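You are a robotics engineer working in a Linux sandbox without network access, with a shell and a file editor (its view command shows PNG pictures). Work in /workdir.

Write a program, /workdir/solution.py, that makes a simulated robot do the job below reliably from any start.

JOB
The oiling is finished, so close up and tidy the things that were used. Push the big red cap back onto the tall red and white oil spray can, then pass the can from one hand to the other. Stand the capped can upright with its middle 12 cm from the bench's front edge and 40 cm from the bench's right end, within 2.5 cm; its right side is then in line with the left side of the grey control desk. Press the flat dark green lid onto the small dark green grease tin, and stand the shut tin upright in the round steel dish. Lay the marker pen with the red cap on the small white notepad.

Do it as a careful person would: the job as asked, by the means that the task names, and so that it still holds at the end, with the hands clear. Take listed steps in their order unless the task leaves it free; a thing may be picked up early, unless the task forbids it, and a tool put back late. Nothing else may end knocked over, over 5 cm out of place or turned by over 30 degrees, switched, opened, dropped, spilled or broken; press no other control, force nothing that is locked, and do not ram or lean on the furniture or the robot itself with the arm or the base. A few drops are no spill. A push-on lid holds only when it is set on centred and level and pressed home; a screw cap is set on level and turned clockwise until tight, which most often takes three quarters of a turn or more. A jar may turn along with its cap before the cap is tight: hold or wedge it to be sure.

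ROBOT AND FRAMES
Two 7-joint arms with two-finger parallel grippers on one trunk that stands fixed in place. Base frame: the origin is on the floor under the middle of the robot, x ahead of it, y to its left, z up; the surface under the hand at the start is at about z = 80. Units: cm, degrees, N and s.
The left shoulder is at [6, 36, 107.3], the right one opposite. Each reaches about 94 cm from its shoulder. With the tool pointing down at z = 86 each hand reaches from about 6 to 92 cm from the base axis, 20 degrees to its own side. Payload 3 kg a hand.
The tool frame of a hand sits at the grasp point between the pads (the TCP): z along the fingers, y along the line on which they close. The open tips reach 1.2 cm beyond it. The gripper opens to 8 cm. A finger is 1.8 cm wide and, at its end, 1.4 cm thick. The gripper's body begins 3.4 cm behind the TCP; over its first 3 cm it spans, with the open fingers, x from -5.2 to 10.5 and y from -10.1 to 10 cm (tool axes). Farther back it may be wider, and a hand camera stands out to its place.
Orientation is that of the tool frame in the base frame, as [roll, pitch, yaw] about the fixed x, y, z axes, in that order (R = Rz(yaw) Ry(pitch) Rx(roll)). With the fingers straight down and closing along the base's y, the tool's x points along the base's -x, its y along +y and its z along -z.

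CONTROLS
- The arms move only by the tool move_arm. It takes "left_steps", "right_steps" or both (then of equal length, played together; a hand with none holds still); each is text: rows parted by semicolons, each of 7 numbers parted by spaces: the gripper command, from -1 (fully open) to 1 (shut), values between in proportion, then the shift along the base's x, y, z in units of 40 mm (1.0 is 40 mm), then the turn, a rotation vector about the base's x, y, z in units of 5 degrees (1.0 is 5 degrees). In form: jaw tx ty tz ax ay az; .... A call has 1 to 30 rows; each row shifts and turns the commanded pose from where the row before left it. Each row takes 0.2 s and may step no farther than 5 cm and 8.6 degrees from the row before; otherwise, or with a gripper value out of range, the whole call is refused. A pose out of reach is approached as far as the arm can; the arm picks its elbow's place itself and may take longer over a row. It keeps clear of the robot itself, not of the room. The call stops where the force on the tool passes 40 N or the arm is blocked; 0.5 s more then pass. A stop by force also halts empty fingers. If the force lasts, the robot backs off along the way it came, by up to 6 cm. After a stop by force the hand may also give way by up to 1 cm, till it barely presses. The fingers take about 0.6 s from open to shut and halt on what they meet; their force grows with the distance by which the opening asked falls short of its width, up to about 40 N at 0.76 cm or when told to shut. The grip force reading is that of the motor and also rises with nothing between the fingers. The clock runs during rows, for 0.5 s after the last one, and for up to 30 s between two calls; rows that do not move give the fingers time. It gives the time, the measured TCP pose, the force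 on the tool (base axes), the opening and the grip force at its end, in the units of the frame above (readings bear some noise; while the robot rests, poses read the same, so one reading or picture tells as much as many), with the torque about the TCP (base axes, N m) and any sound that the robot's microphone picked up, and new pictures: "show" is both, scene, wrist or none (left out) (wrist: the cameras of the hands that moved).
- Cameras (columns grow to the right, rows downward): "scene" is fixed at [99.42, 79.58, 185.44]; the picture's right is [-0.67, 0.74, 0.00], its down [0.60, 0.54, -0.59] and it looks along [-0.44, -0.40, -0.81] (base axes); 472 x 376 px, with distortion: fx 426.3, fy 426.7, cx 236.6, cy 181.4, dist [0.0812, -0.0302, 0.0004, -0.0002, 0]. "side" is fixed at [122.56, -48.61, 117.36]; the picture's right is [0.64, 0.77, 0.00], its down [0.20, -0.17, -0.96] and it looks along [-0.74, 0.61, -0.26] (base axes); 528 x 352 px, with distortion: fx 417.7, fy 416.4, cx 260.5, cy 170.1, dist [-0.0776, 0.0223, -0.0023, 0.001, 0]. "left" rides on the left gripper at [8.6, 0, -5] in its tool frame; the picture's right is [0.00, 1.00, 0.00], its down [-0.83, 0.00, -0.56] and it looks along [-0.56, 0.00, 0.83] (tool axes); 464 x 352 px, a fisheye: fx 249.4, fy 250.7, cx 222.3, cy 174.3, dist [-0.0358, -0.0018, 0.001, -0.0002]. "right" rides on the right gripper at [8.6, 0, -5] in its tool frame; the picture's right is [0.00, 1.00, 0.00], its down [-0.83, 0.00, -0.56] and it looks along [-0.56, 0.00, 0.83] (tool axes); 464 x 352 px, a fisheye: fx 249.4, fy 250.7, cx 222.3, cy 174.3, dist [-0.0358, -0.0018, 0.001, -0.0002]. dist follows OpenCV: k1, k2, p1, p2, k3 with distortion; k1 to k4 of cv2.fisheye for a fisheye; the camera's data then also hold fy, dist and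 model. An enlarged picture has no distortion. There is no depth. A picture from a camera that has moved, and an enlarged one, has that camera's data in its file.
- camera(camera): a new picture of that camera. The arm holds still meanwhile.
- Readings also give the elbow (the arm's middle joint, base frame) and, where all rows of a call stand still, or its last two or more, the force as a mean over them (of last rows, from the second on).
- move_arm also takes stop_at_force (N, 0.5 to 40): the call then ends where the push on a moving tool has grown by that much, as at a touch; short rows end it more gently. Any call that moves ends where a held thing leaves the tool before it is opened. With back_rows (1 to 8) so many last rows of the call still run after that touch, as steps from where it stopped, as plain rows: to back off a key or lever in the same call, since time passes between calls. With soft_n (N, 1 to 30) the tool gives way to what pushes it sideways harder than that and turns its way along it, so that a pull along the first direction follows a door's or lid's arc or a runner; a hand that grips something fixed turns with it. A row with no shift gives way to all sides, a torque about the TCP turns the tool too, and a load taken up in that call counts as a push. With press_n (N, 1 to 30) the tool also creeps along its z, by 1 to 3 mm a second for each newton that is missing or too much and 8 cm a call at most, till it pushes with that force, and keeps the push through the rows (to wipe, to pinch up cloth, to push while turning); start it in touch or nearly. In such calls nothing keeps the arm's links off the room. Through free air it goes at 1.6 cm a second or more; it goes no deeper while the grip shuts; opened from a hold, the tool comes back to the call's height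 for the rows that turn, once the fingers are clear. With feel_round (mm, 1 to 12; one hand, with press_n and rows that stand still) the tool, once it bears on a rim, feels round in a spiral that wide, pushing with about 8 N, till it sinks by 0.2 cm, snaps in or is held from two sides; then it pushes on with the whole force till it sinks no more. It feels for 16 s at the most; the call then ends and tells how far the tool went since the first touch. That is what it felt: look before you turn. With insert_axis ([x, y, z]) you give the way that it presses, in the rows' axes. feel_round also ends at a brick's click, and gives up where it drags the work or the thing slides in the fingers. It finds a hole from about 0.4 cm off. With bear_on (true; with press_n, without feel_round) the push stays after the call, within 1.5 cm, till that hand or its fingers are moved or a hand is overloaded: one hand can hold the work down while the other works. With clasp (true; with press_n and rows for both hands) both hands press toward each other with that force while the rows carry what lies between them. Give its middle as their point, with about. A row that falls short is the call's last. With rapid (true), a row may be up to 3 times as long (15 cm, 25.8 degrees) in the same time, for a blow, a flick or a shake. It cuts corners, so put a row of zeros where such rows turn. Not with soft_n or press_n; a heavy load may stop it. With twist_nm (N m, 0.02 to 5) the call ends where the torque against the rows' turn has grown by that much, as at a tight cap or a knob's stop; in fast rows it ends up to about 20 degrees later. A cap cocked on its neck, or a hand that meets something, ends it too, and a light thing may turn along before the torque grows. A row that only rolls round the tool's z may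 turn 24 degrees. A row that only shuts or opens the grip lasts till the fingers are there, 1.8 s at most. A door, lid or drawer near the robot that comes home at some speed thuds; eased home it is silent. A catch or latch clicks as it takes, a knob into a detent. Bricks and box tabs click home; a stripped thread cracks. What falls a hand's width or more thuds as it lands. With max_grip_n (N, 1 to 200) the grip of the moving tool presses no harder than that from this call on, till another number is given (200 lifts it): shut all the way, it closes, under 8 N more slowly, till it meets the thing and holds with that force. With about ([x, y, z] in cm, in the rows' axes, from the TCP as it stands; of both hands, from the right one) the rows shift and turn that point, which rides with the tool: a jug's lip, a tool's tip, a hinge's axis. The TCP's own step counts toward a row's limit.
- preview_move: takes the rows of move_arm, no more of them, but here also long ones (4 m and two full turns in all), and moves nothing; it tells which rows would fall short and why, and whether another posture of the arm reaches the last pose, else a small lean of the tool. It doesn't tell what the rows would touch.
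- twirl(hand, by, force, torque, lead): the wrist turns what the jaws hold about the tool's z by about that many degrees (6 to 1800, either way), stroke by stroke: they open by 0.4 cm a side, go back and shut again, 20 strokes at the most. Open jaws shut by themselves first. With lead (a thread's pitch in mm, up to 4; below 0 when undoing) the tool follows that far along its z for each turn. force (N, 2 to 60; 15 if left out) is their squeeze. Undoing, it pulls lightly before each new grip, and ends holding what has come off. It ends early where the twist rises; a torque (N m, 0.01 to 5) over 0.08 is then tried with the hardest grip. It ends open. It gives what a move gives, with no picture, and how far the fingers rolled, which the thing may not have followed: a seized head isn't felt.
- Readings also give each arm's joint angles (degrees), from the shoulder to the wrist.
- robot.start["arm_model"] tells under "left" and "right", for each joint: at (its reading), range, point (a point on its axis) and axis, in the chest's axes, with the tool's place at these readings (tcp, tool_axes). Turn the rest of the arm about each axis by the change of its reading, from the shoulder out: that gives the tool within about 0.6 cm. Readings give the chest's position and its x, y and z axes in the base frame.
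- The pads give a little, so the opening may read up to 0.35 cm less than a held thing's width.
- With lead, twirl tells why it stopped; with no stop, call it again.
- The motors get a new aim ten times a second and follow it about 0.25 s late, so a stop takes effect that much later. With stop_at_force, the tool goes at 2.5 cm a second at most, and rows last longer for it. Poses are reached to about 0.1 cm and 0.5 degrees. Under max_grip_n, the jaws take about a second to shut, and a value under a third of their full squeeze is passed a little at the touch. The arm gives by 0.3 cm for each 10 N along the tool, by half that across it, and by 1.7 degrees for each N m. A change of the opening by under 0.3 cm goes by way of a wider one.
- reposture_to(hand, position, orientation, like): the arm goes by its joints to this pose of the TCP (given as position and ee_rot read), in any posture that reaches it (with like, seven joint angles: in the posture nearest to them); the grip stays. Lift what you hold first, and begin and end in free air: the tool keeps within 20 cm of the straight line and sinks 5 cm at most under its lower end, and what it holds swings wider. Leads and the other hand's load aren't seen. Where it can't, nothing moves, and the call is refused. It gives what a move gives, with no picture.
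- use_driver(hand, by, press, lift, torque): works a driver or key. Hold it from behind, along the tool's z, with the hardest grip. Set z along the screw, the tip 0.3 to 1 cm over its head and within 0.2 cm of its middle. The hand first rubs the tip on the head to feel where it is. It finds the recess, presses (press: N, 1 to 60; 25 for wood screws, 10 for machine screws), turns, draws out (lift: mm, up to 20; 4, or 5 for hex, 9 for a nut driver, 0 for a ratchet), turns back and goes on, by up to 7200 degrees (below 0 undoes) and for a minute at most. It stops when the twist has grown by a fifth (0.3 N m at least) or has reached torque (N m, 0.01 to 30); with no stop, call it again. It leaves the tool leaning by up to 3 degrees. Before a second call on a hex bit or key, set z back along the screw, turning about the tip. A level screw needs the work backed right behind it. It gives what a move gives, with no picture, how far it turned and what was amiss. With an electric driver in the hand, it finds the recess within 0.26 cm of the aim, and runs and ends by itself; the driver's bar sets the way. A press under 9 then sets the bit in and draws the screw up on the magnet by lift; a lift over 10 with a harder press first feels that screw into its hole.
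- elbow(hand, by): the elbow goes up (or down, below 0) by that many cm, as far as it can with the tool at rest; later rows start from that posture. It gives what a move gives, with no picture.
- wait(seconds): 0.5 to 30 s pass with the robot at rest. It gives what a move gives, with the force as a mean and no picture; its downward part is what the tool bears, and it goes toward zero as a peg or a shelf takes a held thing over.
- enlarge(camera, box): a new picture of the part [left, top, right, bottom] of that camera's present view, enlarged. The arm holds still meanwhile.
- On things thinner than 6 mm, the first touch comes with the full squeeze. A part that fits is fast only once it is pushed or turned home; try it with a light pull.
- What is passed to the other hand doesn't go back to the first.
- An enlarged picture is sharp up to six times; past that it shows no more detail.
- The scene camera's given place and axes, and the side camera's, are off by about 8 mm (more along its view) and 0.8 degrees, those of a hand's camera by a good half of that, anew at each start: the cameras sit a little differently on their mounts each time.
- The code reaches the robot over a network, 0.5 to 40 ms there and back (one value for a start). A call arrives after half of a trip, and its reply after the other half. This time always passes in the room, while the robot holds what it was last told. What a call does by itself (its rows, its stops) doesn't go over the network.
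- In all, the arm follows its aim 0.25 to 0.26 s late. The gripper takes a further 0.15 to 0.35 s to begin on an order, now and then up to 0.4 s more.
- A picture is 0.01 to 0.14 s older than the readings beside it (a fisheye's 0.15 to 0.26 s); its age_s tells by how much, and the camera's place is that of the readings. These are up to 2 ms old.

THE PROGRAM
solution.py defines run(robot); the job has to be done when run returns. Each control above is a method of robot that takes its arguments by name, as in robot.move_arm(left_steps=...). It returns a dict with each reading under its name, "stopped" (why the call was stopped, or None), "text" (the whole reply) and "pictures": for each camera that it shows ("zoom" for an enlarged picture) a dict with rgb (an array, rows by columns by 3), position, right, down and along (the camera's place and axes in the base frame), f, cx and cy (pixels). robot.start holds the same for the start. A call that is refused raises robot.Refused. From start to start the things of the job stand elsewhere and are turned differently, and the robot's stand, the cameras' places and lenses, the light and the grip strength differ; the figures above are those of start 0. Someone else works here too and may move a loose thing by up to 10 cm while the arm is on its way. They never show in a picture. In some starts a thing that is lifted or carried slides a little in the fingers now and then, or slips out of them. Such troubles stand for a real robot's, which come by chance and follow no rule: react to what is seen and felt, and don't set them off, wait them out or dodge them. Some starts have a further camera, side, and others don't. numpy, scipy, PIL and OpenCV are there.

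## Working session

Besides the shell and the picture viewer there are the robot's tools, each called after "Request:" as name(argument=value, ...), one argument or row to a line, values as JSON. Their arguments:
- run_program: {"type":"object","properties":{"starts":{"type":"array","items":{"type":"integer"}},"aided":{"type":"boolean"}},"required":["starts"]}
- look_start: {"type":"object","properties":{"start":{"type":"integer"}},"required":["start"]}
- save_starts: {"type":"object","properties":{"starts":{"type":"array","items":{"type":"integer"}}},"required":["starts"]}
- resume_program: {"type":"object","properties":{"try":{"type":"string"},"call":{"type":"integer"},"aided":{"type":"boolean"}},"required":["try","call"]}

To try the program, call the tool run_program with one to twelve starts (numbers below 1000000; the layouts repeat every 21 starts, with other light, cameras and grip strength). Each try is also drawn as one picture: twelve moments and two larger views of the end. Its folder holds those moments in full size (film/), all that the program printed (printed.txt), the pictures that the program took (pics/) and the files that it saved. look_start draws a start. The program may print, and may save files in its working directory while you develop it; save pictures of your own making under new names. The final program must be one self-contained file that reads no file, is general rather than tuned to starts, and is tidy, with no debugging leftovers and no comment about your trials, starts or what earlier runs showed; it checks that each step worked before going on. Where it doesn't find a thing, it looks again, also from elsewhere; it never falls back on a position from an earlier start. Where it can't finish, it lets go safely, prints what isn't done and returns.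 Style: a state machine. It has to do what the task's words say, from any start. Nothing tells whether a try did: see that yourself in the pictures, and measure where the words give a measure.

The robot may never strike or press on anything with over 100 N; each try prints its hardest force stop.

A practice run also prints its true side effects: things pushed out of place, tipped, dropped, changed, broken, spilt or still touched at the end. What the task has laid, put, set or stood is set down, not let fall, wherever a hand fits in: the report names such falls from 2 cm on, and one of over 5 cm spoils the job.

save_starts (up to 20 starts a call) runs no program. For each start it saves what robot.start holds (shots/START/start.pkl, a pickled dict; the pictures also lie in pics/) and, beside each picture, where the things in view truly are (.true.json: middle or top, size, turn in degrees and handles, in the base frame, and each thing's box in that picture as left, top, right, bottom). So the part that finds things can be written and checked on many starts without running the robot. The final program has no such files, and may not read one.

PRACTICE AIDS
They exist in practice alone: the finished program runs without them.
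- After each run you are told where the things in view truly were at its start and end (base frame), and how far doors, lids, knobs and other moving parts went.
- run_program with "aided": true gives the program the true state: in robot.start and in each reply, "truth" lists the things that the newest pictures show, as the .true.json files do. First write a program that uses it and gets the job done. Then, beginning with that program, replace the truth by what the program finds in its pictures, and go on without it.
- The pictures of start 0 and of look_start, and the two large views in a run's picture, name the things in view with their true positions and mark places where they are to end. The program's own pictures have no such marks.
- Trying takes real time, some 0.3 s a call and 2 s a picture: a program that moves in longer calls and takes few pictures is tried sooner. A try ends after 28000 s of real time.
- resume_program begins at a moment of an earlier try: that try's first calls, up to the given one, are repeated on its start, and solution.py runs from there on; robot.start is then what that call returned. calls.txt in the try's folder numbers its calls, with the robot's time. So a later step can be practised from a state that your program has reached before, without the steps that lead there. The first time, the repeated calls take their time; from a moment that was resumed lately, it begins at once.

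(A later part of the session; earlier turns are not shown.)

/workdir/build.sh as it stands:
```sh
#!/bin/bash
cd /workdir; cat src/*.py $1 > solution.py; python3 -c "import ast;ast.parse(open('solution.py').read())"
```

```bash
cd /workdir; cat src/f_find.py src/g_place.py
```

```text
# ----------------------------------------------------- finding the things

@dataclass(frozen=True)
class Looks:
    """How a round thing looks; places are measured along its axis, from its foot."""
    rings: tuple                # place, radius, the way that end faces (0: seen from all sides)
    sides: tuple = ()           # from, to, radius
    side_colours: tuple = ()    # place, colour
    face_colours: tuple = ()    # place, radius, the way it faces, colour


CAN_SIDE = ((0.7, "red band"), (7.0, "pale"), (11.0, "pale"))
LOOKS = {
    "can": Looks(((0.0, 3.1, -1), (12.88, 3.17, 1), (14.45, 1.22, 1)), ((0.3, 13.0, 3.17),), CAN_SIDE,
                 ((13.8, 2.5, 1, "pale"),)),
    "capped can": Looks(((0.0, 3.1, -1), (17.4, 3.1, 1)), ((0.3, 17.0, 3.2),),
                        CAN_SIDE + ((14.0, "red"), (16.5, "red")), ((17.6, 2.6, 1, "red"),)),
    "cap": Looks(((0.0, 3.18, -1), (4.45, 3.1, 1)), ((0.2, 4.0, 3.16),), ((0.8, "red"), (3.5, "red")),
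                 ((4.55, 1.0, 1, "red"), (4.55, 2.6, 1, "bright red"), (0.0, 2.6, -1, "deep red"))),
    "tin": Looks(((0.0, 2.24, -1), (5.0, 2.19, 1)), ((0.2, 5.0, 2.19),), ((0.8, "dark"), (4.2, "dark")),
                 ((5.0, 0.6, 1, "cream"), (4.8, 1.3, 1, "cream"))),
    "shut tin": Looks(((0.0, 2.24, -1), (5.25, 2.29, 1)), ((0.2, 4.3, 2.19),), ((0.8, "dark"), (4.0, "dark")),
                      ((5.25, 1.9, 1, "green"),)),
    "lid": Looks(((0.0, 2.32, -1), (0.85, 2.31, 1)), (), (),
                 ((0.9, 1.9, 1, "green"), (0.6, 1.3, -1, "light"), (0.0, 2.25, -1, "dark band"))),
    "pen": Looks(((0.0, 0.8, -1), (13.5, 0.8, 1)), ((0.0, 8.5, 0.8), (8.7, 13.3, 0.9)),
                 ((0.4, "red"), (2.0, "white"), (7.0, "white"), (9.5, "red"), (11.0, "red"), (12.5, "red"))),
    "dish": Looks(((3.6, 7.4, 0), (2.1, 6.05, 0))),
}


def round_frame(thing, spots, eye):
    """Foot, axis, and two ways across the axis (toward the eye and aside), for spots [x, y, yaw]."""
    foot = np.column_stack([spots[:, :2], np.full(len(spots), thing.floor)])
    axis = np.tile(UP, (len(spots), 1))
    if thing.upturned:
        foot, axis = foot + thing.size.length * UP, -axis
    if thing.lying:
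        turn = np.radians(spots[:, 2])
        axis = np.column_stack([np.cos(turn), np.sin(turn), 0 * turn])
        foot = foot + thing.size.radius * UP - thing.size.length / 2 * axis
    height = ((eye - foot) * axis).sum(1, keepdims=True)
    toward = eye - foot - height * axis
    reach = np.linalg.norm(toward, axis=1, keepdims=True) + 1e-9
    return (foot[:, None], axis[:, None], (toward / reach)[:, None], np.cross(axis, toward / reach)[:, None],
            height, reach)


def pad_points(thing, spots, u, v):
    turn = np.radians(spots[:, 2:3])
    c, s = np.cos(turn), np.sin(turn)
    u, v = u * thing.size.length / 2, v * thing.size.radius
    return np.dstack([spots[:, :1] + c * u - s * v, spots[:, 1:2] + s * u + c * v,
                      0 * c * u + thing.floor + PAD_THICKNESS])


def outline(thing, spots, eye):
    """Points on the edges that the eye would see of the thing at each spot, with tangents and weights."""
    if thing.kind == "pad":
        long, short = np.linspace(-0.9, 0.9, 12), np.linspace(-0.85, 0.85, 8)
        u, v = np.r_[long, long, np.repeat([-1, 1], 8)], np.r_[np.repeat([-1, 1], 12), short, short]
        points = pad_points(thing, spots, u, v)
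        tangents = pad_points(thing, spots, u + (abs(v) == 1) / 6, v + (abs(u) == 1) / 4) - points
        return points, tangents, np.ones(points.shape[:2])
    foot, axis, toward, aside, height, reach = round_frame(thing, spots, eye)
    looks, parts = LOOKS[thing.kind], []
    turn = np.linspace(0, 2 * np.pi, 28, endpoint=False)[:, None]
    out, round_ = np.cos(turn) * toward + np.sin(turn) * aside, np.cos(turn) * aside - np.sin(turn) * toward
    for place, radius, facing in looks.rings:
        face_seen, side_seen = facing * (height - place) > 0, np.cos(turn.T) * reach > radius
        weight = np.where(face_seen & side_seen, 0.3, face_seen | side_seen | (facing == 0))
        parts.append((foot + place * axis + radius * out, radius * turn[1] * round_, weight))
    for start, end, radius in looks.sides:
        cos = np.minimum(radius / reach, 1)[..., None]
        places = np.linspace(start, end, 15)[1::2, None]
        for way in (-1, 1):
            points = foot + places * axis + radius * (cos * toward + way * np.sqrt(1 - cos ** 2) * aside)
            parts.append((points, 0 * points + axis * (end - start) / 7, np.tile(reach > 1.2 * radius, 7)))
    return tuple(np.hstack(part) for part in zip(*parts))


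def patches(thing, spots, eye):
    """Points on the thing at each spot, by colour, each weighted by how squarely the eye sees it."""
    if thing.kind == "pad":
        u, v = np.mgrid[-0.9:0.91:0.3, -0.85:0.86:0.425].reshape(2, -1)
        return [("white", pad_points(thing, spots, u, v), np.ones((len(spots), len(u))))]
    foot, axis, toward, aside, _, _ = round_frame(thing, spots, eye)
    looks, found = LOOKS[thing.kind], []

    def outward(turns):
        return np.cos(turns)[:, None] * toward + np.sin(turns)[:, None] * aside

    for place, colour in looks.side_colours:
        normals = outward(np.radians([-40, -20, 0, 20, 40]))
        found.append((colour, foot + place * axis + 0.95 * thing.size.radius * normals, normals))
    for place, radius, facing, colour in looks.face_colours:
        colour = "red" if thing.lying and "red" in colour else colour       # only light from above tells the shades
        found.append((colour, foot + place * axis + radius * outward(np.arange(8) * np.pi / 4), facing * axis))
    return [(colour, points, (unit(eye - points) * normals).sum(-1).clip(0)) for colour, points, normals in found]


def colour_match(view, thing, spots):
    """For each spot, how well the worst and the average of the thing's colours agree with the picture."""
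    sums, weights = {}, {}
    for colour, points, weight in patches(thing, spots, view.eye):
        if weight.any():
            pixels = view.project(points)
            weight = weight * view.shows(pixels)
            sums[colour] = sums.get(colour, 0) + (sample(view.colours[colour], pixels) * weight).sum(1)
            weights[colour] = weights.get(colour, 0) + weight.sum(1)
    if not sums:
        return np.ones(len(spots))
    shares = np.array([(sums[colour] + 0.3) / (weights[colour] + 0.5) for colour in sums])
    return np.sqrt(shares.min(0) * shares.mean(0))


def edge_match(view, thing, spots, sigma):
    """For each spot: the share of the outline that lies on edges, their contrast, and the share in view."""
    points, tangents, weight = outline(thing, spots, view.eye)
    pixels, normals, length = view.trace(points, tangents)
    whole = (weight * length).sum(1) + 1e-6
    weight = weight * length * view.shows(pixels)
    seen = weight.sum(1) + 1e-6
    across, along = view.edge(pixels, normals, sigma)
    support = ((across - along) / (across + along + 1.2e-4) * weight).sum(1) / seen
    return support, (np.maximum(across - along, 0) ** 0.3 * weight).sum(1) / seen, seen / whole


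def search_spots(view, thing, bench):
    """Spots all over the part of the work area that the view shows."""
    step = 0.8 if thing.lying else np.clip(7 * (view.eye[2] - thing.floor - thing.height) / view.f, 0.4, 0.8)
    xy = bench.to_base(*np.mgrid[-2:WORK_DEPTH + 1:step, 0:WORK_LENGTH:step]).reshape(-1, 2)
    pixels = view.project(np.column_stack([xy, np.full(len(xy), thing.floor + thing.height / 2)]))
    xy = xy[((pixels > -20) & (pixels < np.add(view.open.shape[::-1], 20))).all(1) & view.overlooks(xy)]
    yaws = np.arange(0, 180 if thing.kind == "pad" else 360, 12.0) if thing.lying else [0.0]
    return np.column_stack([np.repeat(xy, len(yaws), 0), np.tile(yaws, len(xy))])


def refine(view, thing):
    """Fits the outline to the picture, starting from where the thing is; returns it and a certainty."""
    free = 3 if thing.lying else 2
    spot = [thing.x, thing.y, thing.yaw][:free]
    for sigma, step, rounds in ((2.5, 0.3, 2), (0.8, 0.1, 3)):
        spot, _ = climb(lambda spots: edge_match(view, thing, spots, sigma)[1], spot,
                        np.array([step, step, 12 * step])[:free], rounds)
    support, _, seen = edge_match(view, thing, spot[None], 0.8)
    certainty = max(support[0], 0) * colour_match(view, thing, spot[None])[0] * ramp(seen[0], 0.1, 0.8)
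    return thing.at(spot, yaw=float(spot[2]) if thing.lying else 0.0), float(certainty)


def is_gone(view, thing):
    """Whether the view shows the thing's place, but no such thing there."""
    _, _, seen = edge_match(view, thing, np.array([[thing.x, thing.y, thing.yaw]]), 0.8)
    return view.overlooks(thing.xy) and seen[0] > 0.7 and refine(view, thing)[1] < 0.2


def sightings(view, thing, bench):
    """The best few fits of such a thing in the view, each with its certainty."""
    spots = search_spots(view, thing, bench)
    if not len(spots):
        return []
    colour = colour_match(view, thing, spots)
    keep = np.argsort(-colour)[:1500 if thing.lying else 5000]
    keep = keep[colour[keep] > 0.3]
    if not len(keep):
        return []
    spots = spots[keep]
    support, _, seen = edge_match(view, thing, spots, 2.5)
    score, found = colour[keep] * (support + 0.3) * ramp(seen, 0.2, 0.6), []
    least = max(0.6 * score.max(), 0.15)
    while len(found) < 3 and score.max() > least:
        spot = spots[score.argmax()]
        found.append(refine(view, thing.at(spot, yaw=spot[2])))
        score[np.linalg.norm(spots[:, :2] - spot[:2], axis=1) < 2] = 0
    return found


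def on_floor(view, thing, floor):
    """The thing fitted anew, along the same line of sight but resting at another height."""
    drop = view.eye[2] - thing.height / 2
    xy = view.eye[:2] + (thing.xy - view.eye[:2]) * (drop - floor) / (drop - thing.floor)
    return refine(view, thing.at(xy, floor=floor))[0]


def find_lid_offset(view, lid, tin):
    """The shift that brings the held lid right over the tin, or None if the picture does not tell.

    The tin's brown inside shows as a crescent between its rim and the lid's lower edge.
    """
    brown = blurred(view.shade[..., 0] - view.shade[..., 1], 1.5)
    toward = math.degrees(math.atan2(view.eye[1] - lid.y, view.eye[0] - lid.x))
    outward = np.array([heading(toward + turn) for turn in range(-60, 61, 3)])

    def fit(thing, height, radius, sign):
        def score(spots):
            centres = np.column_stack([spots, np.full(len(spots), height)])
            return sign * view.step(centres[:, None] + radius * outward, np.cross(UP, outward), brown)[0].mean(1)

        spots = thing.xy + np.mgrid[-0.6:0.61:0.04, -0.6:0.61:0.04].reshape(2, -1).T
        return climb(score, spots[score(spots).argmax()], 0.02, 3)

    edge, edge_contrast = fit(lid, lid.floor, 2.33, -1)
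    rim, rim_contrast = fit(tin, tin.floor + tin.height, 2.2, 1)
    return rim - edge if edge_contrast > 0.018 and rim_contrast > 0.025 else None


def find_bench(view):
    """The bench's front right corner, as the two edges where its top ends against darker things."""
    run = np.arange(1.0, 27.0, 1.4)
    grey = blurred(view.shade.mean(2), 1.5)

    def score(corners):
        turn = np.radians(corners[:, 2:])
        inward = np.dstack([np.cos(turn), np.sin(turn), 0 * turn])
        leftward = np.cross(UP, inward)
        corner = np.pad(corners[:, None, :2], ((0, 0), (0, 0), (0, 1)), constant_values=BENCH)
        rises = [np.tanh(view.step(corner + run[:, None] * way, sign * way, grey)[0] / 0.1).mean(1)
                 for way, sign in ((leftward, -1), (inward, 1))]
        return np.minimum(*rises) + 0.3 * np.maximum(*rises)

    corners = np.mgrid[34:66:0.5, -64:-24:0.5, -6:7:2.0].reshape(3, -1).T
    corner, quality = climb(score, corners[score(corners).argmax()], [0.2, 0.2, 0.6])
    return Bench(*corner) if quality > 0.7 else None


# ------------------------------------------------- looking and handling

NAMES = ("dish", "pad", "cap", "can", "tin", "pen", "lid")      # one that is found may cover those after it
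BASE_OF = {"cap": "can", "lid": "tin", "tin": "dish", "pen": "pad"}
SEAT_OF = {"cap": 13.05, "lid": 4.35, "tin": DISH_FLOOR, "pen": PAD_THICKNESS}      # over the base's foot
PERCH_OF = {"cap": 13.05, "lid": 4.85}          # the same, for one that has fallen onto its base
NOWHERE = (math.inf, math.inf)
LOOK_ROUNDS = (((14, 14), (14, 38), (18, 58), (18, 82)),        # depth and length on the bench
               ((10, 26), (22, 48), (10, 70), (16, 98)),
               ((22, 6), (22, 28), (8, 48), (24, 68), (24, 90)))


class Workplace:
    """The two arms and what is known of the bench, with the ways to look at things and to handle them."""

    def __init__(self, robot):
        self.robot = robot
        self.left, self.right = self.arms = Arm(robot, "left"), Arm(robot, "right")
        self.bench = None
        self.loose = list(NAMES)
        self.things = {}
        self.set_at = dict.fromkeys(NAMES, NOWHERE)
        self.missed_at = dict.fromkeys(NAMES, NOWHERE)

    def held(self):
        return [arm.load.name for arm in self.arms if arm.load]

    def solids(self, *without):
        things = [thing.solid() for name, thing in self.things.items() if name not in (*without, *self.held())]
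        return things + self.bench.equipment()

    def floor_under(self, thing):
        dish, pad = self.things.get("dish"), self.things.get("pad")
        if thing.kind in ("dish", "pad") or thing.perched:
            return thing.floor
        if dish and thing.gap(dish.xy) < 0.75 * dish.size.radius:
            return BENCH + DISH_FLOOR
        if pad and pad.solid().distance(np.array([thing.x, thing.y, BENCH])) < 0:
            return BENCH + PAD_THICKNESS
        return BENCH

    def is_out_of_sight(self, name):
        """Whether the thing is in a hand, or under its cap or lid that has fallen onto it."""
        covered = [BASE_OF[top] for top, thing in self.things.items() if thing.perched and top not in self.held()]
        return name in self.held() + covered

    # ---- looking

    def picture(self, arm, box):
        arm.rest(1)
        return View(self.robot.enlarge(camera=arm.side, box=box)["pictures"]["zoom"], arm)

    def look(self, arm):
        view = self.picture(arm, WIDE_BOX)
        view.hide_fingers()
        if arm.load:
            view.hide(arm.load.carried(arm.pose).hull(0.25))
        view.read_colours(self.bench, self.things.values())
        return view

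    def measure_bench(self):
        """Finds the bench's corner, and where the hands' cameras really sit."""
        for x, y, z in ((59, -38, 114), (54, -46, 118), (62, -30, 122)):
            self.right.move(np.array([x, y, z, 0.0, 20.0]))
            view = self.picture(self.right, WIDE_BOX)
            self.bench = find_bench(view)
            if self.bench:
                break
        else:
            raise Setback("the bench's corner is not to be seen")
        for arm, lengths in ((self.right, (20, 8, 32)), (self.left, (94, 104, 84))):
            best = 0.0
            for length in lengths:
                self.travel(arm, np.r_[self.bench.to_base(4, length), BENCH + 22, 0, 40])
                shift, contrast = find_camera_shift(self.picture(arm, FINGER_BOX))
                if contrast > best:
                    arm.camera_shift, best = shift, contrast
                if contrast > 0.25:
                    break
        self.bench = find_bench(view) or self.bench

    def look_round(self):
        """Finds all things anew, from above."""
        missing = self.loose
        for spots in LOOK_ROUNDS:
            views = []
            for depth, length in spots:
                point = np.r_[self.bench.to_base(depth, length), BENCH]
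                arm = self.left if point[1] > 2 else self.right
                pose = plan_look(arm, point, self.solids())
                if pose is not None:
                    arm.opening = 8.0
                    self.travel(arm, pose)
                    views.append(self.look(arm))
            self.note_perched(views)
            missing = self.recognise(views, missing, self.find_fallen)
            if not missing:
                return
        raise Setback("not to be seen: " + ", ".join(missing))

    def look_again(self, arm, name):
        """Finds the thing anew from where the hand is; tells about how far it has moved.

        If it is not found, a look from above has to tell first whether it is still there.
        """
        before = self.things[name]
        if self.recognise([self.look(arm)], [name], self.find) and before.gap(self.missed_at[name]) > 1.0:
            self.missed_at[name] = before.xy
            raise Setback(f"the {name} is not seen where it was")
        thing = self.things[name]
        return thing.gap(before.xy) + abs(math.radians(thing.turn_from(before))) * thing.size.length / 4

    def recognise(self, views, sought, find):
        """Takes from the views the places of the things sought, and of others that have plainly moved.

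        Returns the names of those sought in vain.
        """
        missing = []
        for name in self.loose:
            if self.is_out_of_sight(name):
                continue
            known = self.things.get(name)
            if name in sought or (known and any(is_gone(view, known) for view in views)):
                unplaced = Thing(name, 0.0, 0.0, lying=name in ("pen", "pad"))
                thing, certainty = find(views, known) if known else self.find(views, unplaced)
                if certainty > (0.2 if known and thing.is_like(known) else 0.33 if name == "can" else 0.45):
                    self.things[name] = thing.pointing_as(known) if known else thing
                elif name in sought:
                    missing.append(name)
            if name in self.things and name not in ("dish", "pad", *missing):
                for view in views:
                    view.hide(self.things[name].hull(0.1))
        return missing

    def find(self, views, expected):
        """The thing as the view that shows it best has it, and how certain that is."""
        fits = [(*refine(view, expected), view) for view in views]
        if not expected.perched:
            fits += [(*fit, view) for view in views for fit in sightings(view, expected, self.bench)]
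        thing, certainty, view = max(fits, key=lambda fit: fit[1], default=(expected, 0.0, None))
        floor = self.floor_under(thing)
        return on_floor(view, thing, floor) if view and floor != thing.floor else thing, certainty

    def find_fallen(self, views, expected):
        """The same, but it may have fallen off its base, or fallen over."""
        kind, upright = expected.kind, replace(expected, lying=False, upturned=False, floor=BENCH)
        best = self.find(views, upright if expected.toppled else expected)
        if expected.perched and best[1] < 0.5:
            best = self.find(views, upright)
        if best[1] > 0.8 or best[0].perched or kind in ("dish", "pad", "pen"):
            return best
        forms = ([replace(upright, lying=True)] * (kind != "lid")
                 + [replace(upright, upturned=True)] * (kind in ("cap", "lid")))
        toppled = max((self.find(views, form) for form in forms), key=lambda fit: fit[1])
        return toppled if toppled[1] > max(best[1] + 0.1, 0.62) else best

    def note_perched(self, views):
        """Notes a cap or lid that has fallen onto its base, which can then not be told by its own looks."""
        for name, height in PERCH_OF.items():
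            base = self.things.get(BASE_OF[name])
            if base and name in self.loose and not base.toppled:
                perched, certainty = self.find(views, Thing(name, base.x, base.y, floor=base.floor + height))
                if certainty > 0.5:
                    self.things[name] = perched

    # ---- handling

    def travel(self, arm, goal):
        other = self.left if arm is self.right else self.right
        if not other.load:
            self.park(other)
        *way, last = plan_route(arm, goal, self.solids(), self.bench)
        if last[2] < min(way[-1][2] - 1, BENCH + 20):
            arm.move(*way)
            arm.descend(last)
        else:
            arm.move(*way, last)

    def park(self, arm):
        if np.linalg.norm(arm.position - arm.home[:3]) > 3:
            arm.opening = 8.0
            arm.move(*plan_route(arm, arm.home, self.solids(), self.bench))
            arm.lift_elbow()

    def pick(self, name, plan):
        """Goes down to the thing, looking at it on the way, and grips it; returns the arm that holds it."""
        for _ in range(5):
            transfer, planned = plan(), self.things[name]
            if transfer.rating < LEAST_RATING:
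                raise Setback(f"no hand gets at the {name}")
            arm, over = transfer.arm, max(planned.height - planned.grip, 0.0) + 2.2
            hold = Load(name, planned, transfer.pick, 0.0)

            def grip():
                thing = self.things[name]
                return hold.pose_for(thing, hold.pose[3] + thing.turn_from(planned))

            arm.opening = transfer.opening
            self.travel(arm, raised(grip(), over + 3.5))
            if self.look_again(arm, name) < 1.2:
                arm.descend(raised(grip(), over))
                if self.look_again(arm, name) < 0.5:
                    break
        else:
            raise Setback(f"the {name} does not keep still")
        pose = grip()
        arm.settle(raised(pose, over), 0.15)
        if arm.feel(-over * UP, 5.0, pace=0.35):
            if arm.position[2] > pose[2] + min(0.8, planned.height / 2):
                arm.missed_aims.append(pose)
                raise Setback(f"the hand met something on its way to the {name}")
            pose = at_height(pose, arm.position[2] + 0.2)
        arm.settle(pose, 0.15)
        self.close(arm, name, self.things[name])
        return arm

    def close(self, arm, name, thing):
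        arm.set_opening(0.0)
        if abs(arm.width - 2 * thing.size.radius) > 0.5:
            raise Setback(f"the fingers missed the {name}")
        arm.load = Load(name, thing, arm.pose, arm.width)
        arm.snapped = False
        self.set_at[name] = NOWHERE

    def let_go(self, arm, opening):
        arm.load = None
        arm.set_opening(opening)

    def lower(self, arm, floor):
        """Lowers what the arm holds till it rests, at about that height, and lets go of it."""
        load = arm.load
        if not arm.feel((floor - 1.0 - load.carried(arm.pose).floor) * UP, 3.0, pace=0.25):
            raise Setback(f"the {load.name} met nothing to rest on")
        thing = load.carried(arm.pose)
        if thing.floor > floor + load.play + 0.5:
            raise Setback(f"the {load.name} met something on its way down")
        self.let_go(arm, opening_for(thing, 1.2 if thing.size.radius < 3 else 2.2))
        self.things[load.name] = replace(thing, floor=floor)
        self.set_at[load.name] = thing.xy

    def rise(self, arm, name):
        """Takes the open hand up and off the thing, and looks whether it stays as it was left."""
        thing = self.things[name]
        arm.move(at_height(arm.pose, thing.floor + thing.height + 5.5), pace=2.0)
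        self.look_again(arm, name)

    def set_down(self, arm, floor):
        name = arm.load.name
        self.lower(arm, floor)
        self.rise(arm, name)

    def put(self, arm, target):
        """Carries what the arm holds to a free place and sets it down there."""
        place = plan_place(arm, target, self.solids())
        self.travel(arm, at_height(place, arm.load.height_over(target.floor + CARRY_HEIGHT)))
        self.set_down(arm, target.floor)
```

```bash
cd /workdir; cat dev/hook.py dev/inject.py dev/tr.sh; ls runs
```

```text
# ======================= development only =======================
import pickle,sys,traceback,time
TN={'penetrating oil can':'can','lid':'cap','grease tin':'tin','grease tin lid':'lid','marker pen':'pen','pad of test records':'pad','steel parts dish':'dish','front of the bench':'bench'}
LOG=[]; TRUTH={}; CALLS=[]
def where():
    f=sys._getframe(2); names=[]
    while f and len(names)<6:
        if f.f_code.co_name not in('play','run','rest','picture','look','<lambda>','<genexpr>','put_away','<module>'): names.append(f.f_code.co_name)
        if f.f_code.co_name=='run': break
        f=f.f_back
    return '/'.join(names[::-1])
class Spy:
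    def __init__(s,r): s.r=r; s.start=r.start; s.Refused=r.Refused; s.last=r.start; s.n=0; s.note(r.start); s.job=None
    def note(s,rep):
        s.seen={TN[t['name']]:t for t in rep.get('truth') or [] if t['name'] in TN}; TRUTH.update(s.seen)
    def move_arm(s,**k):
        rep=s.r.move_arm(**k); s.last=rep; s.n+=1
        h='left' if 'left_steps' in k else 'right'
        opt={a:b for a,b in k.items() if 'steps' not in a and a!='insert_axis'}
        CALLS.append('%d t%.1f %s %s n%d %s -> %s %s w%.2f F%s T%s j%s %s %s'%(s.n,rep['t'],where(),h[0],k[h+'_steps'].count(';')+1,opt or '',rep[h+'_position'],rep[h+'_ee_rot'],rep[h+'_gripper_width'],rep.get(h+'_mean force',rep[h+'_wrist_force']),rep[h+'_wrist_torque'],np.round(rep[h+'_joint angles']).astype(int).tolist(),str(rep['stopped'] or '').replace('the force on the tool changed by as much as was asked','touch').split('; the commanded')[0],{a:b for a,b in rep.items() if a not in s.start and 'mean' not in a and a not in('truth','stops so far') and 'joints allow' not in a and 'stopped in' not in a} or ''))
        return rep
    def elbow(s,**k):
        h=k['hand']; b=s.last; s.n+=1
        try: rep=s.last=s.r.elbow(**k)
        except s.Refused as e: CALLS.append('%d elbow REFUSED %s'%(s.n,e)); raise
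        CALLS.append('%d t%.1f elbow %s %s -> %s %s %s j%s %s %s'%(s.n,rep['t'],h[0],b[h+'_elbow'],rep[h+'_elbow'],rep[h+'_position'],rep[h+'_ee_rot'],np.round(rep[h+'_joint angles']).astype(int).tolist(),rep['stopped'],{a:b for a,b in rep.items() if a not in s.start and a not in('truth','stops so far')} or ''))
        return rep
    def enlarge(s,**k):
        rep=s.r.enlarge(**k); s.note(rep); s.n+=1
        p=dict(rep['pictures']['zoom']); p['rgb']=cv2.imencode('.png',p['rgb'])[1]
        arm=getattr(s.job,k['camera']); held=arm.load and arm.load.carried(arm.pose)
        LOG.append(dict(n=s.n,tag=where(),cam=k['camera'],box=k['box'],pic=p,truth=s.seen,shift=arm.camera_shift,held=held and held.__dict__,things={n:t.__dict__ for n,t in s.job.things.items()},bench=s.job.bench and s.job.bench.__dict__,last={a:b for a,b in s.last.items() if a not in('pictures','truth','text')}))
        CALLS.append('%d pic %s %s'%(s.n,k['camera'],where()))
        if held and arm.load.name in s.seen:
            t=s.seen[arm.load.name]; d=np.array([*(np.array(t['centre'][:2])-held.xy),t['foot_top_z'][0]-held.floor])
            CALLS[-1]+=' held err %s tilt %s'%(d.round(2),t['tilt'])
            if 'lid'==arm.load.name and 'tin' in s.seen: CALLS[-1]+=' true off %s'%(np.array(s.seen['tin']['centre'])-t['centre'])[:2].round(2)
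        return rep
def dump():
    pickle.dump(LOG,open('log.pkl','wb')); open('trace.txt','w').write('\n'.join(CALLS))
_flo=find_lid_offset
def find_lid_offset(*a):
    r=_flo(*a); CALLS.append(CALLS[-1].split()[0]+'   offset %s'%(None if r is None else r.round(2))); return r
_pr=plan_route
def plan_route(arm,goal,*a):
    t=time.process_time(); r=_pr(arm,goal,*a)
    if arm.load: CALLS.append(CALLS[-1].split()[0]+'   route %s %.1fs '%(arm.load.name,time.process_time()-t)+' '.join('(%.0f %.0f h%.1f)'%(p[0],p[1],arm.load.carried(p).floor-80) for p in [arm.pose,*r]))
    return r
class DevJob(Job):
    def recognise(s,views,sought,find):
        missing=super().recognise(views,sought,find); out=[]
        for n in s.things:
            if n in TRUTH and not any(a.load and a.load.name==n for a in s.arms):
                t=TRUTH[n]; d=s.things[n].xy-t['centre'][:2]
                if n in sought or np.hypot(*d)>1: out.append('%s %s%s'%(n,d.round(2),(' tilt %s'%t['tilt'] if t['tilt']>8 else '')+(' LYING %.0f'%s.things[n].yaw if s.things[n].toppled and s.things[n].lying else '')+' UPTURNED'*s.things[n].upturned+' PERCHED'*s.things[n].perched))
                if np.hypot(*d)>1 and n in s.robot.seen: print('   off',s.robot.n,n,d.round(1),t['centre'],t['tilt'])
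        CALLS.append('%d   seen %s missing %s'%(s.robot.n,', '.join(out),missing))
        return missing
    def draw_back(s):
        print('   at call',s.robot.n); return super().draw_back()
def run(robot):
    try:
        spy=Spy(robot); j=spy.job=DevJob(spy); j.run()
        if j.bench and 'bench' in TRUTH: CALLS.append('999 bench err %s'%np.round([j.bench.x-TRUTH['bench']['top'][0]+14.2,j.bench.y-TRUTH['bench']['top'][1]+80,j.bench.yaw],2))
    finally: dump()

# ======================= fault injection (development only) =======================
import random
INJECT=dict(lid=3)      # drops per thing, each at a random share of its route
_mv=Spy.move_arm
_play=Arm.play
def _inj_play(arm,steps,**o):
    s=arm.robot
    if not hasattr(s,'due'): s.rnd=random.Random(time.time_ns()); s.due=dict(INJECT)
    w=where()
    if arm.load and not o and 'travel' in w and 'put_back' not in w and s.due.get(arm.load.name) and len(steps)>6:
        n=arm.load.name; s.due[n]-=1; i=s.rnd.randint(len(steps)//4,len(steps)-1); h=arm.side
        rows=[[1.0,*(st[:3]/4),*(st[3:]/5)] for st in steps]; rows=(rows+[[1.0]+[0]*6]*3)[:i+3]; rows=[list(r) for r in rows]
        for r in rows[i:]: r[0]=max(-1,1-(arm.width+0.8)/4)
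        rows+=[[1.0]+[0]*6]*4; k=max(0,len(rows)-24)
        for part in [rows[a:min(a+24,k)] for a in range(0,k,24)]+[rows[k:]]:
            rep=arm.read(s.move_arm(**{h+'_steps':'; '.join(' '.join('%.4f'%v for v in r) for r in part)}))
        arm.aim=arm.position,arm.axes; z=arm.position[2]-arm.load.pose[2]; arm.load=None
        print('   inject',n,'call',s.n,'at',rep[h+'_position'],'h %.1f'%z)
        raise Setback('injected drop')
    return _play(arm,steps,**o)
Arm.play=_inj_play
_lr=DevJob.look_round
def _look_round(s):
    try: _lr(s)
    finally:
        for n in INJECT:
            if n in TRUTH and s.robot.n>40: print('      ',n,TRUTH[n]['centre'],'tilt',TRUTH[n]['tilt'])
DevJob.look_round=_look_round
#!/bin/bash
# tr.sh run from to [width] [grep]
awk -v a=$2 -v b=$3 '$1>=a && $1<=b' /workdir/runs/$1/trace.txt | grep -E "${5:-.}" | sed -E 's/ j\[[^]]*\]//; s/ T\[[^]]*\]//; s/stopped in row ([0-9]+) \((left|right) hand\):/@\1/; s/.stop_at_force./saf/' | cut -c1-${4:-220}
003_start0
004_start0
005_start0
005_start105
005_start21
005_start42
005_start63
005_start84
006_start1
006_start11
006_start12
006_start8
007_start0
007_start29
007_start3
007_start5
007_start8
007_start9
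008_start0
009_start1
009_start10
009_start2
009_start3
009_start4
009_start5
009_start6
009_start7
009_start8
009_start9
010_start0
010_start8
011_start0
011_start1
011_start2
011_start3
011_start4
011_start5
011_start6
011_start7
011_start8
012_start0
013_start13
013_start14
013_start15
014_start16
014_start17
014_start2
014_start3
014_start7
014_start8
015_start18
015_start19
015_start2
015_start3
015_start7
015_start8
016_start2
016_start20
016_start23
016_start24
016_start28
016_start3
016_start7
016_start8
017_start23
018_start23
019_start23
020_start2
020_start23
020_start29
020_start3
020_start7
020_start8
021_start28
021_start44
021_start45
021_start49
021_start50
021_start7
022_start51
022_start52
022_start53
022_start54
022_start55
022_start56
022_start57
022_start58
022_start59
022_start60
022_start61
022_start62
023_start64
023_start65
023_start66
023_start67
023_start68
023_start69
023_start70
023_start71
023_start72
023_start73
023_start74
023_start83
024_start0
024_start1
024_start10
024_start11
024_start4
024_start5
024_start6
024_start9
025_start1
025_start10
025_start11
025_start4
026_start1
026_start10
026_start11
026_start4
026_start6
026_start9
027_start1
027_start10
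027_start11
027_start4
027_start6
027_start9
028_start1
028_start12
028_start16
028_start18
028_start3
028_start7
029_start0
029_start1
029_start12
029_start16
029_start18
029_start19
029_start2
029_start3
029_start5
029_start7
030_start16
031_start106
031_start107
031_start108
031_start109
031_start110
031_start111
031_start112
031_start113
031_start114
031_start115
031_start116
032_start108
032_start112
033_start0
034_start0
034_start15
034_start16
034_start20
034_start3
034_start7
035_start16
035_start20
035_start3
035_start7
036_start3
037_start13
037_start20
037_start7
038_start13
038_start7
```

```bash
cd /workdir; cp -r src dev/old/src8; ./build.sh dev/hook.py; tail -3 solution.py
```

```text
        spy=Spy(robot); j=spy.job=DevJob(spy); j.run()
        if j.bench and 'bench' in TRUTH: CALLS.append('999 bench err %s'%np.round([j.bench.x-TRUTH['bench']['top'][0]+14.2,j.bench.y-TRUTH['bench']['top'][1]+80,j.bench.yaw],2))
    finally: dump()
```

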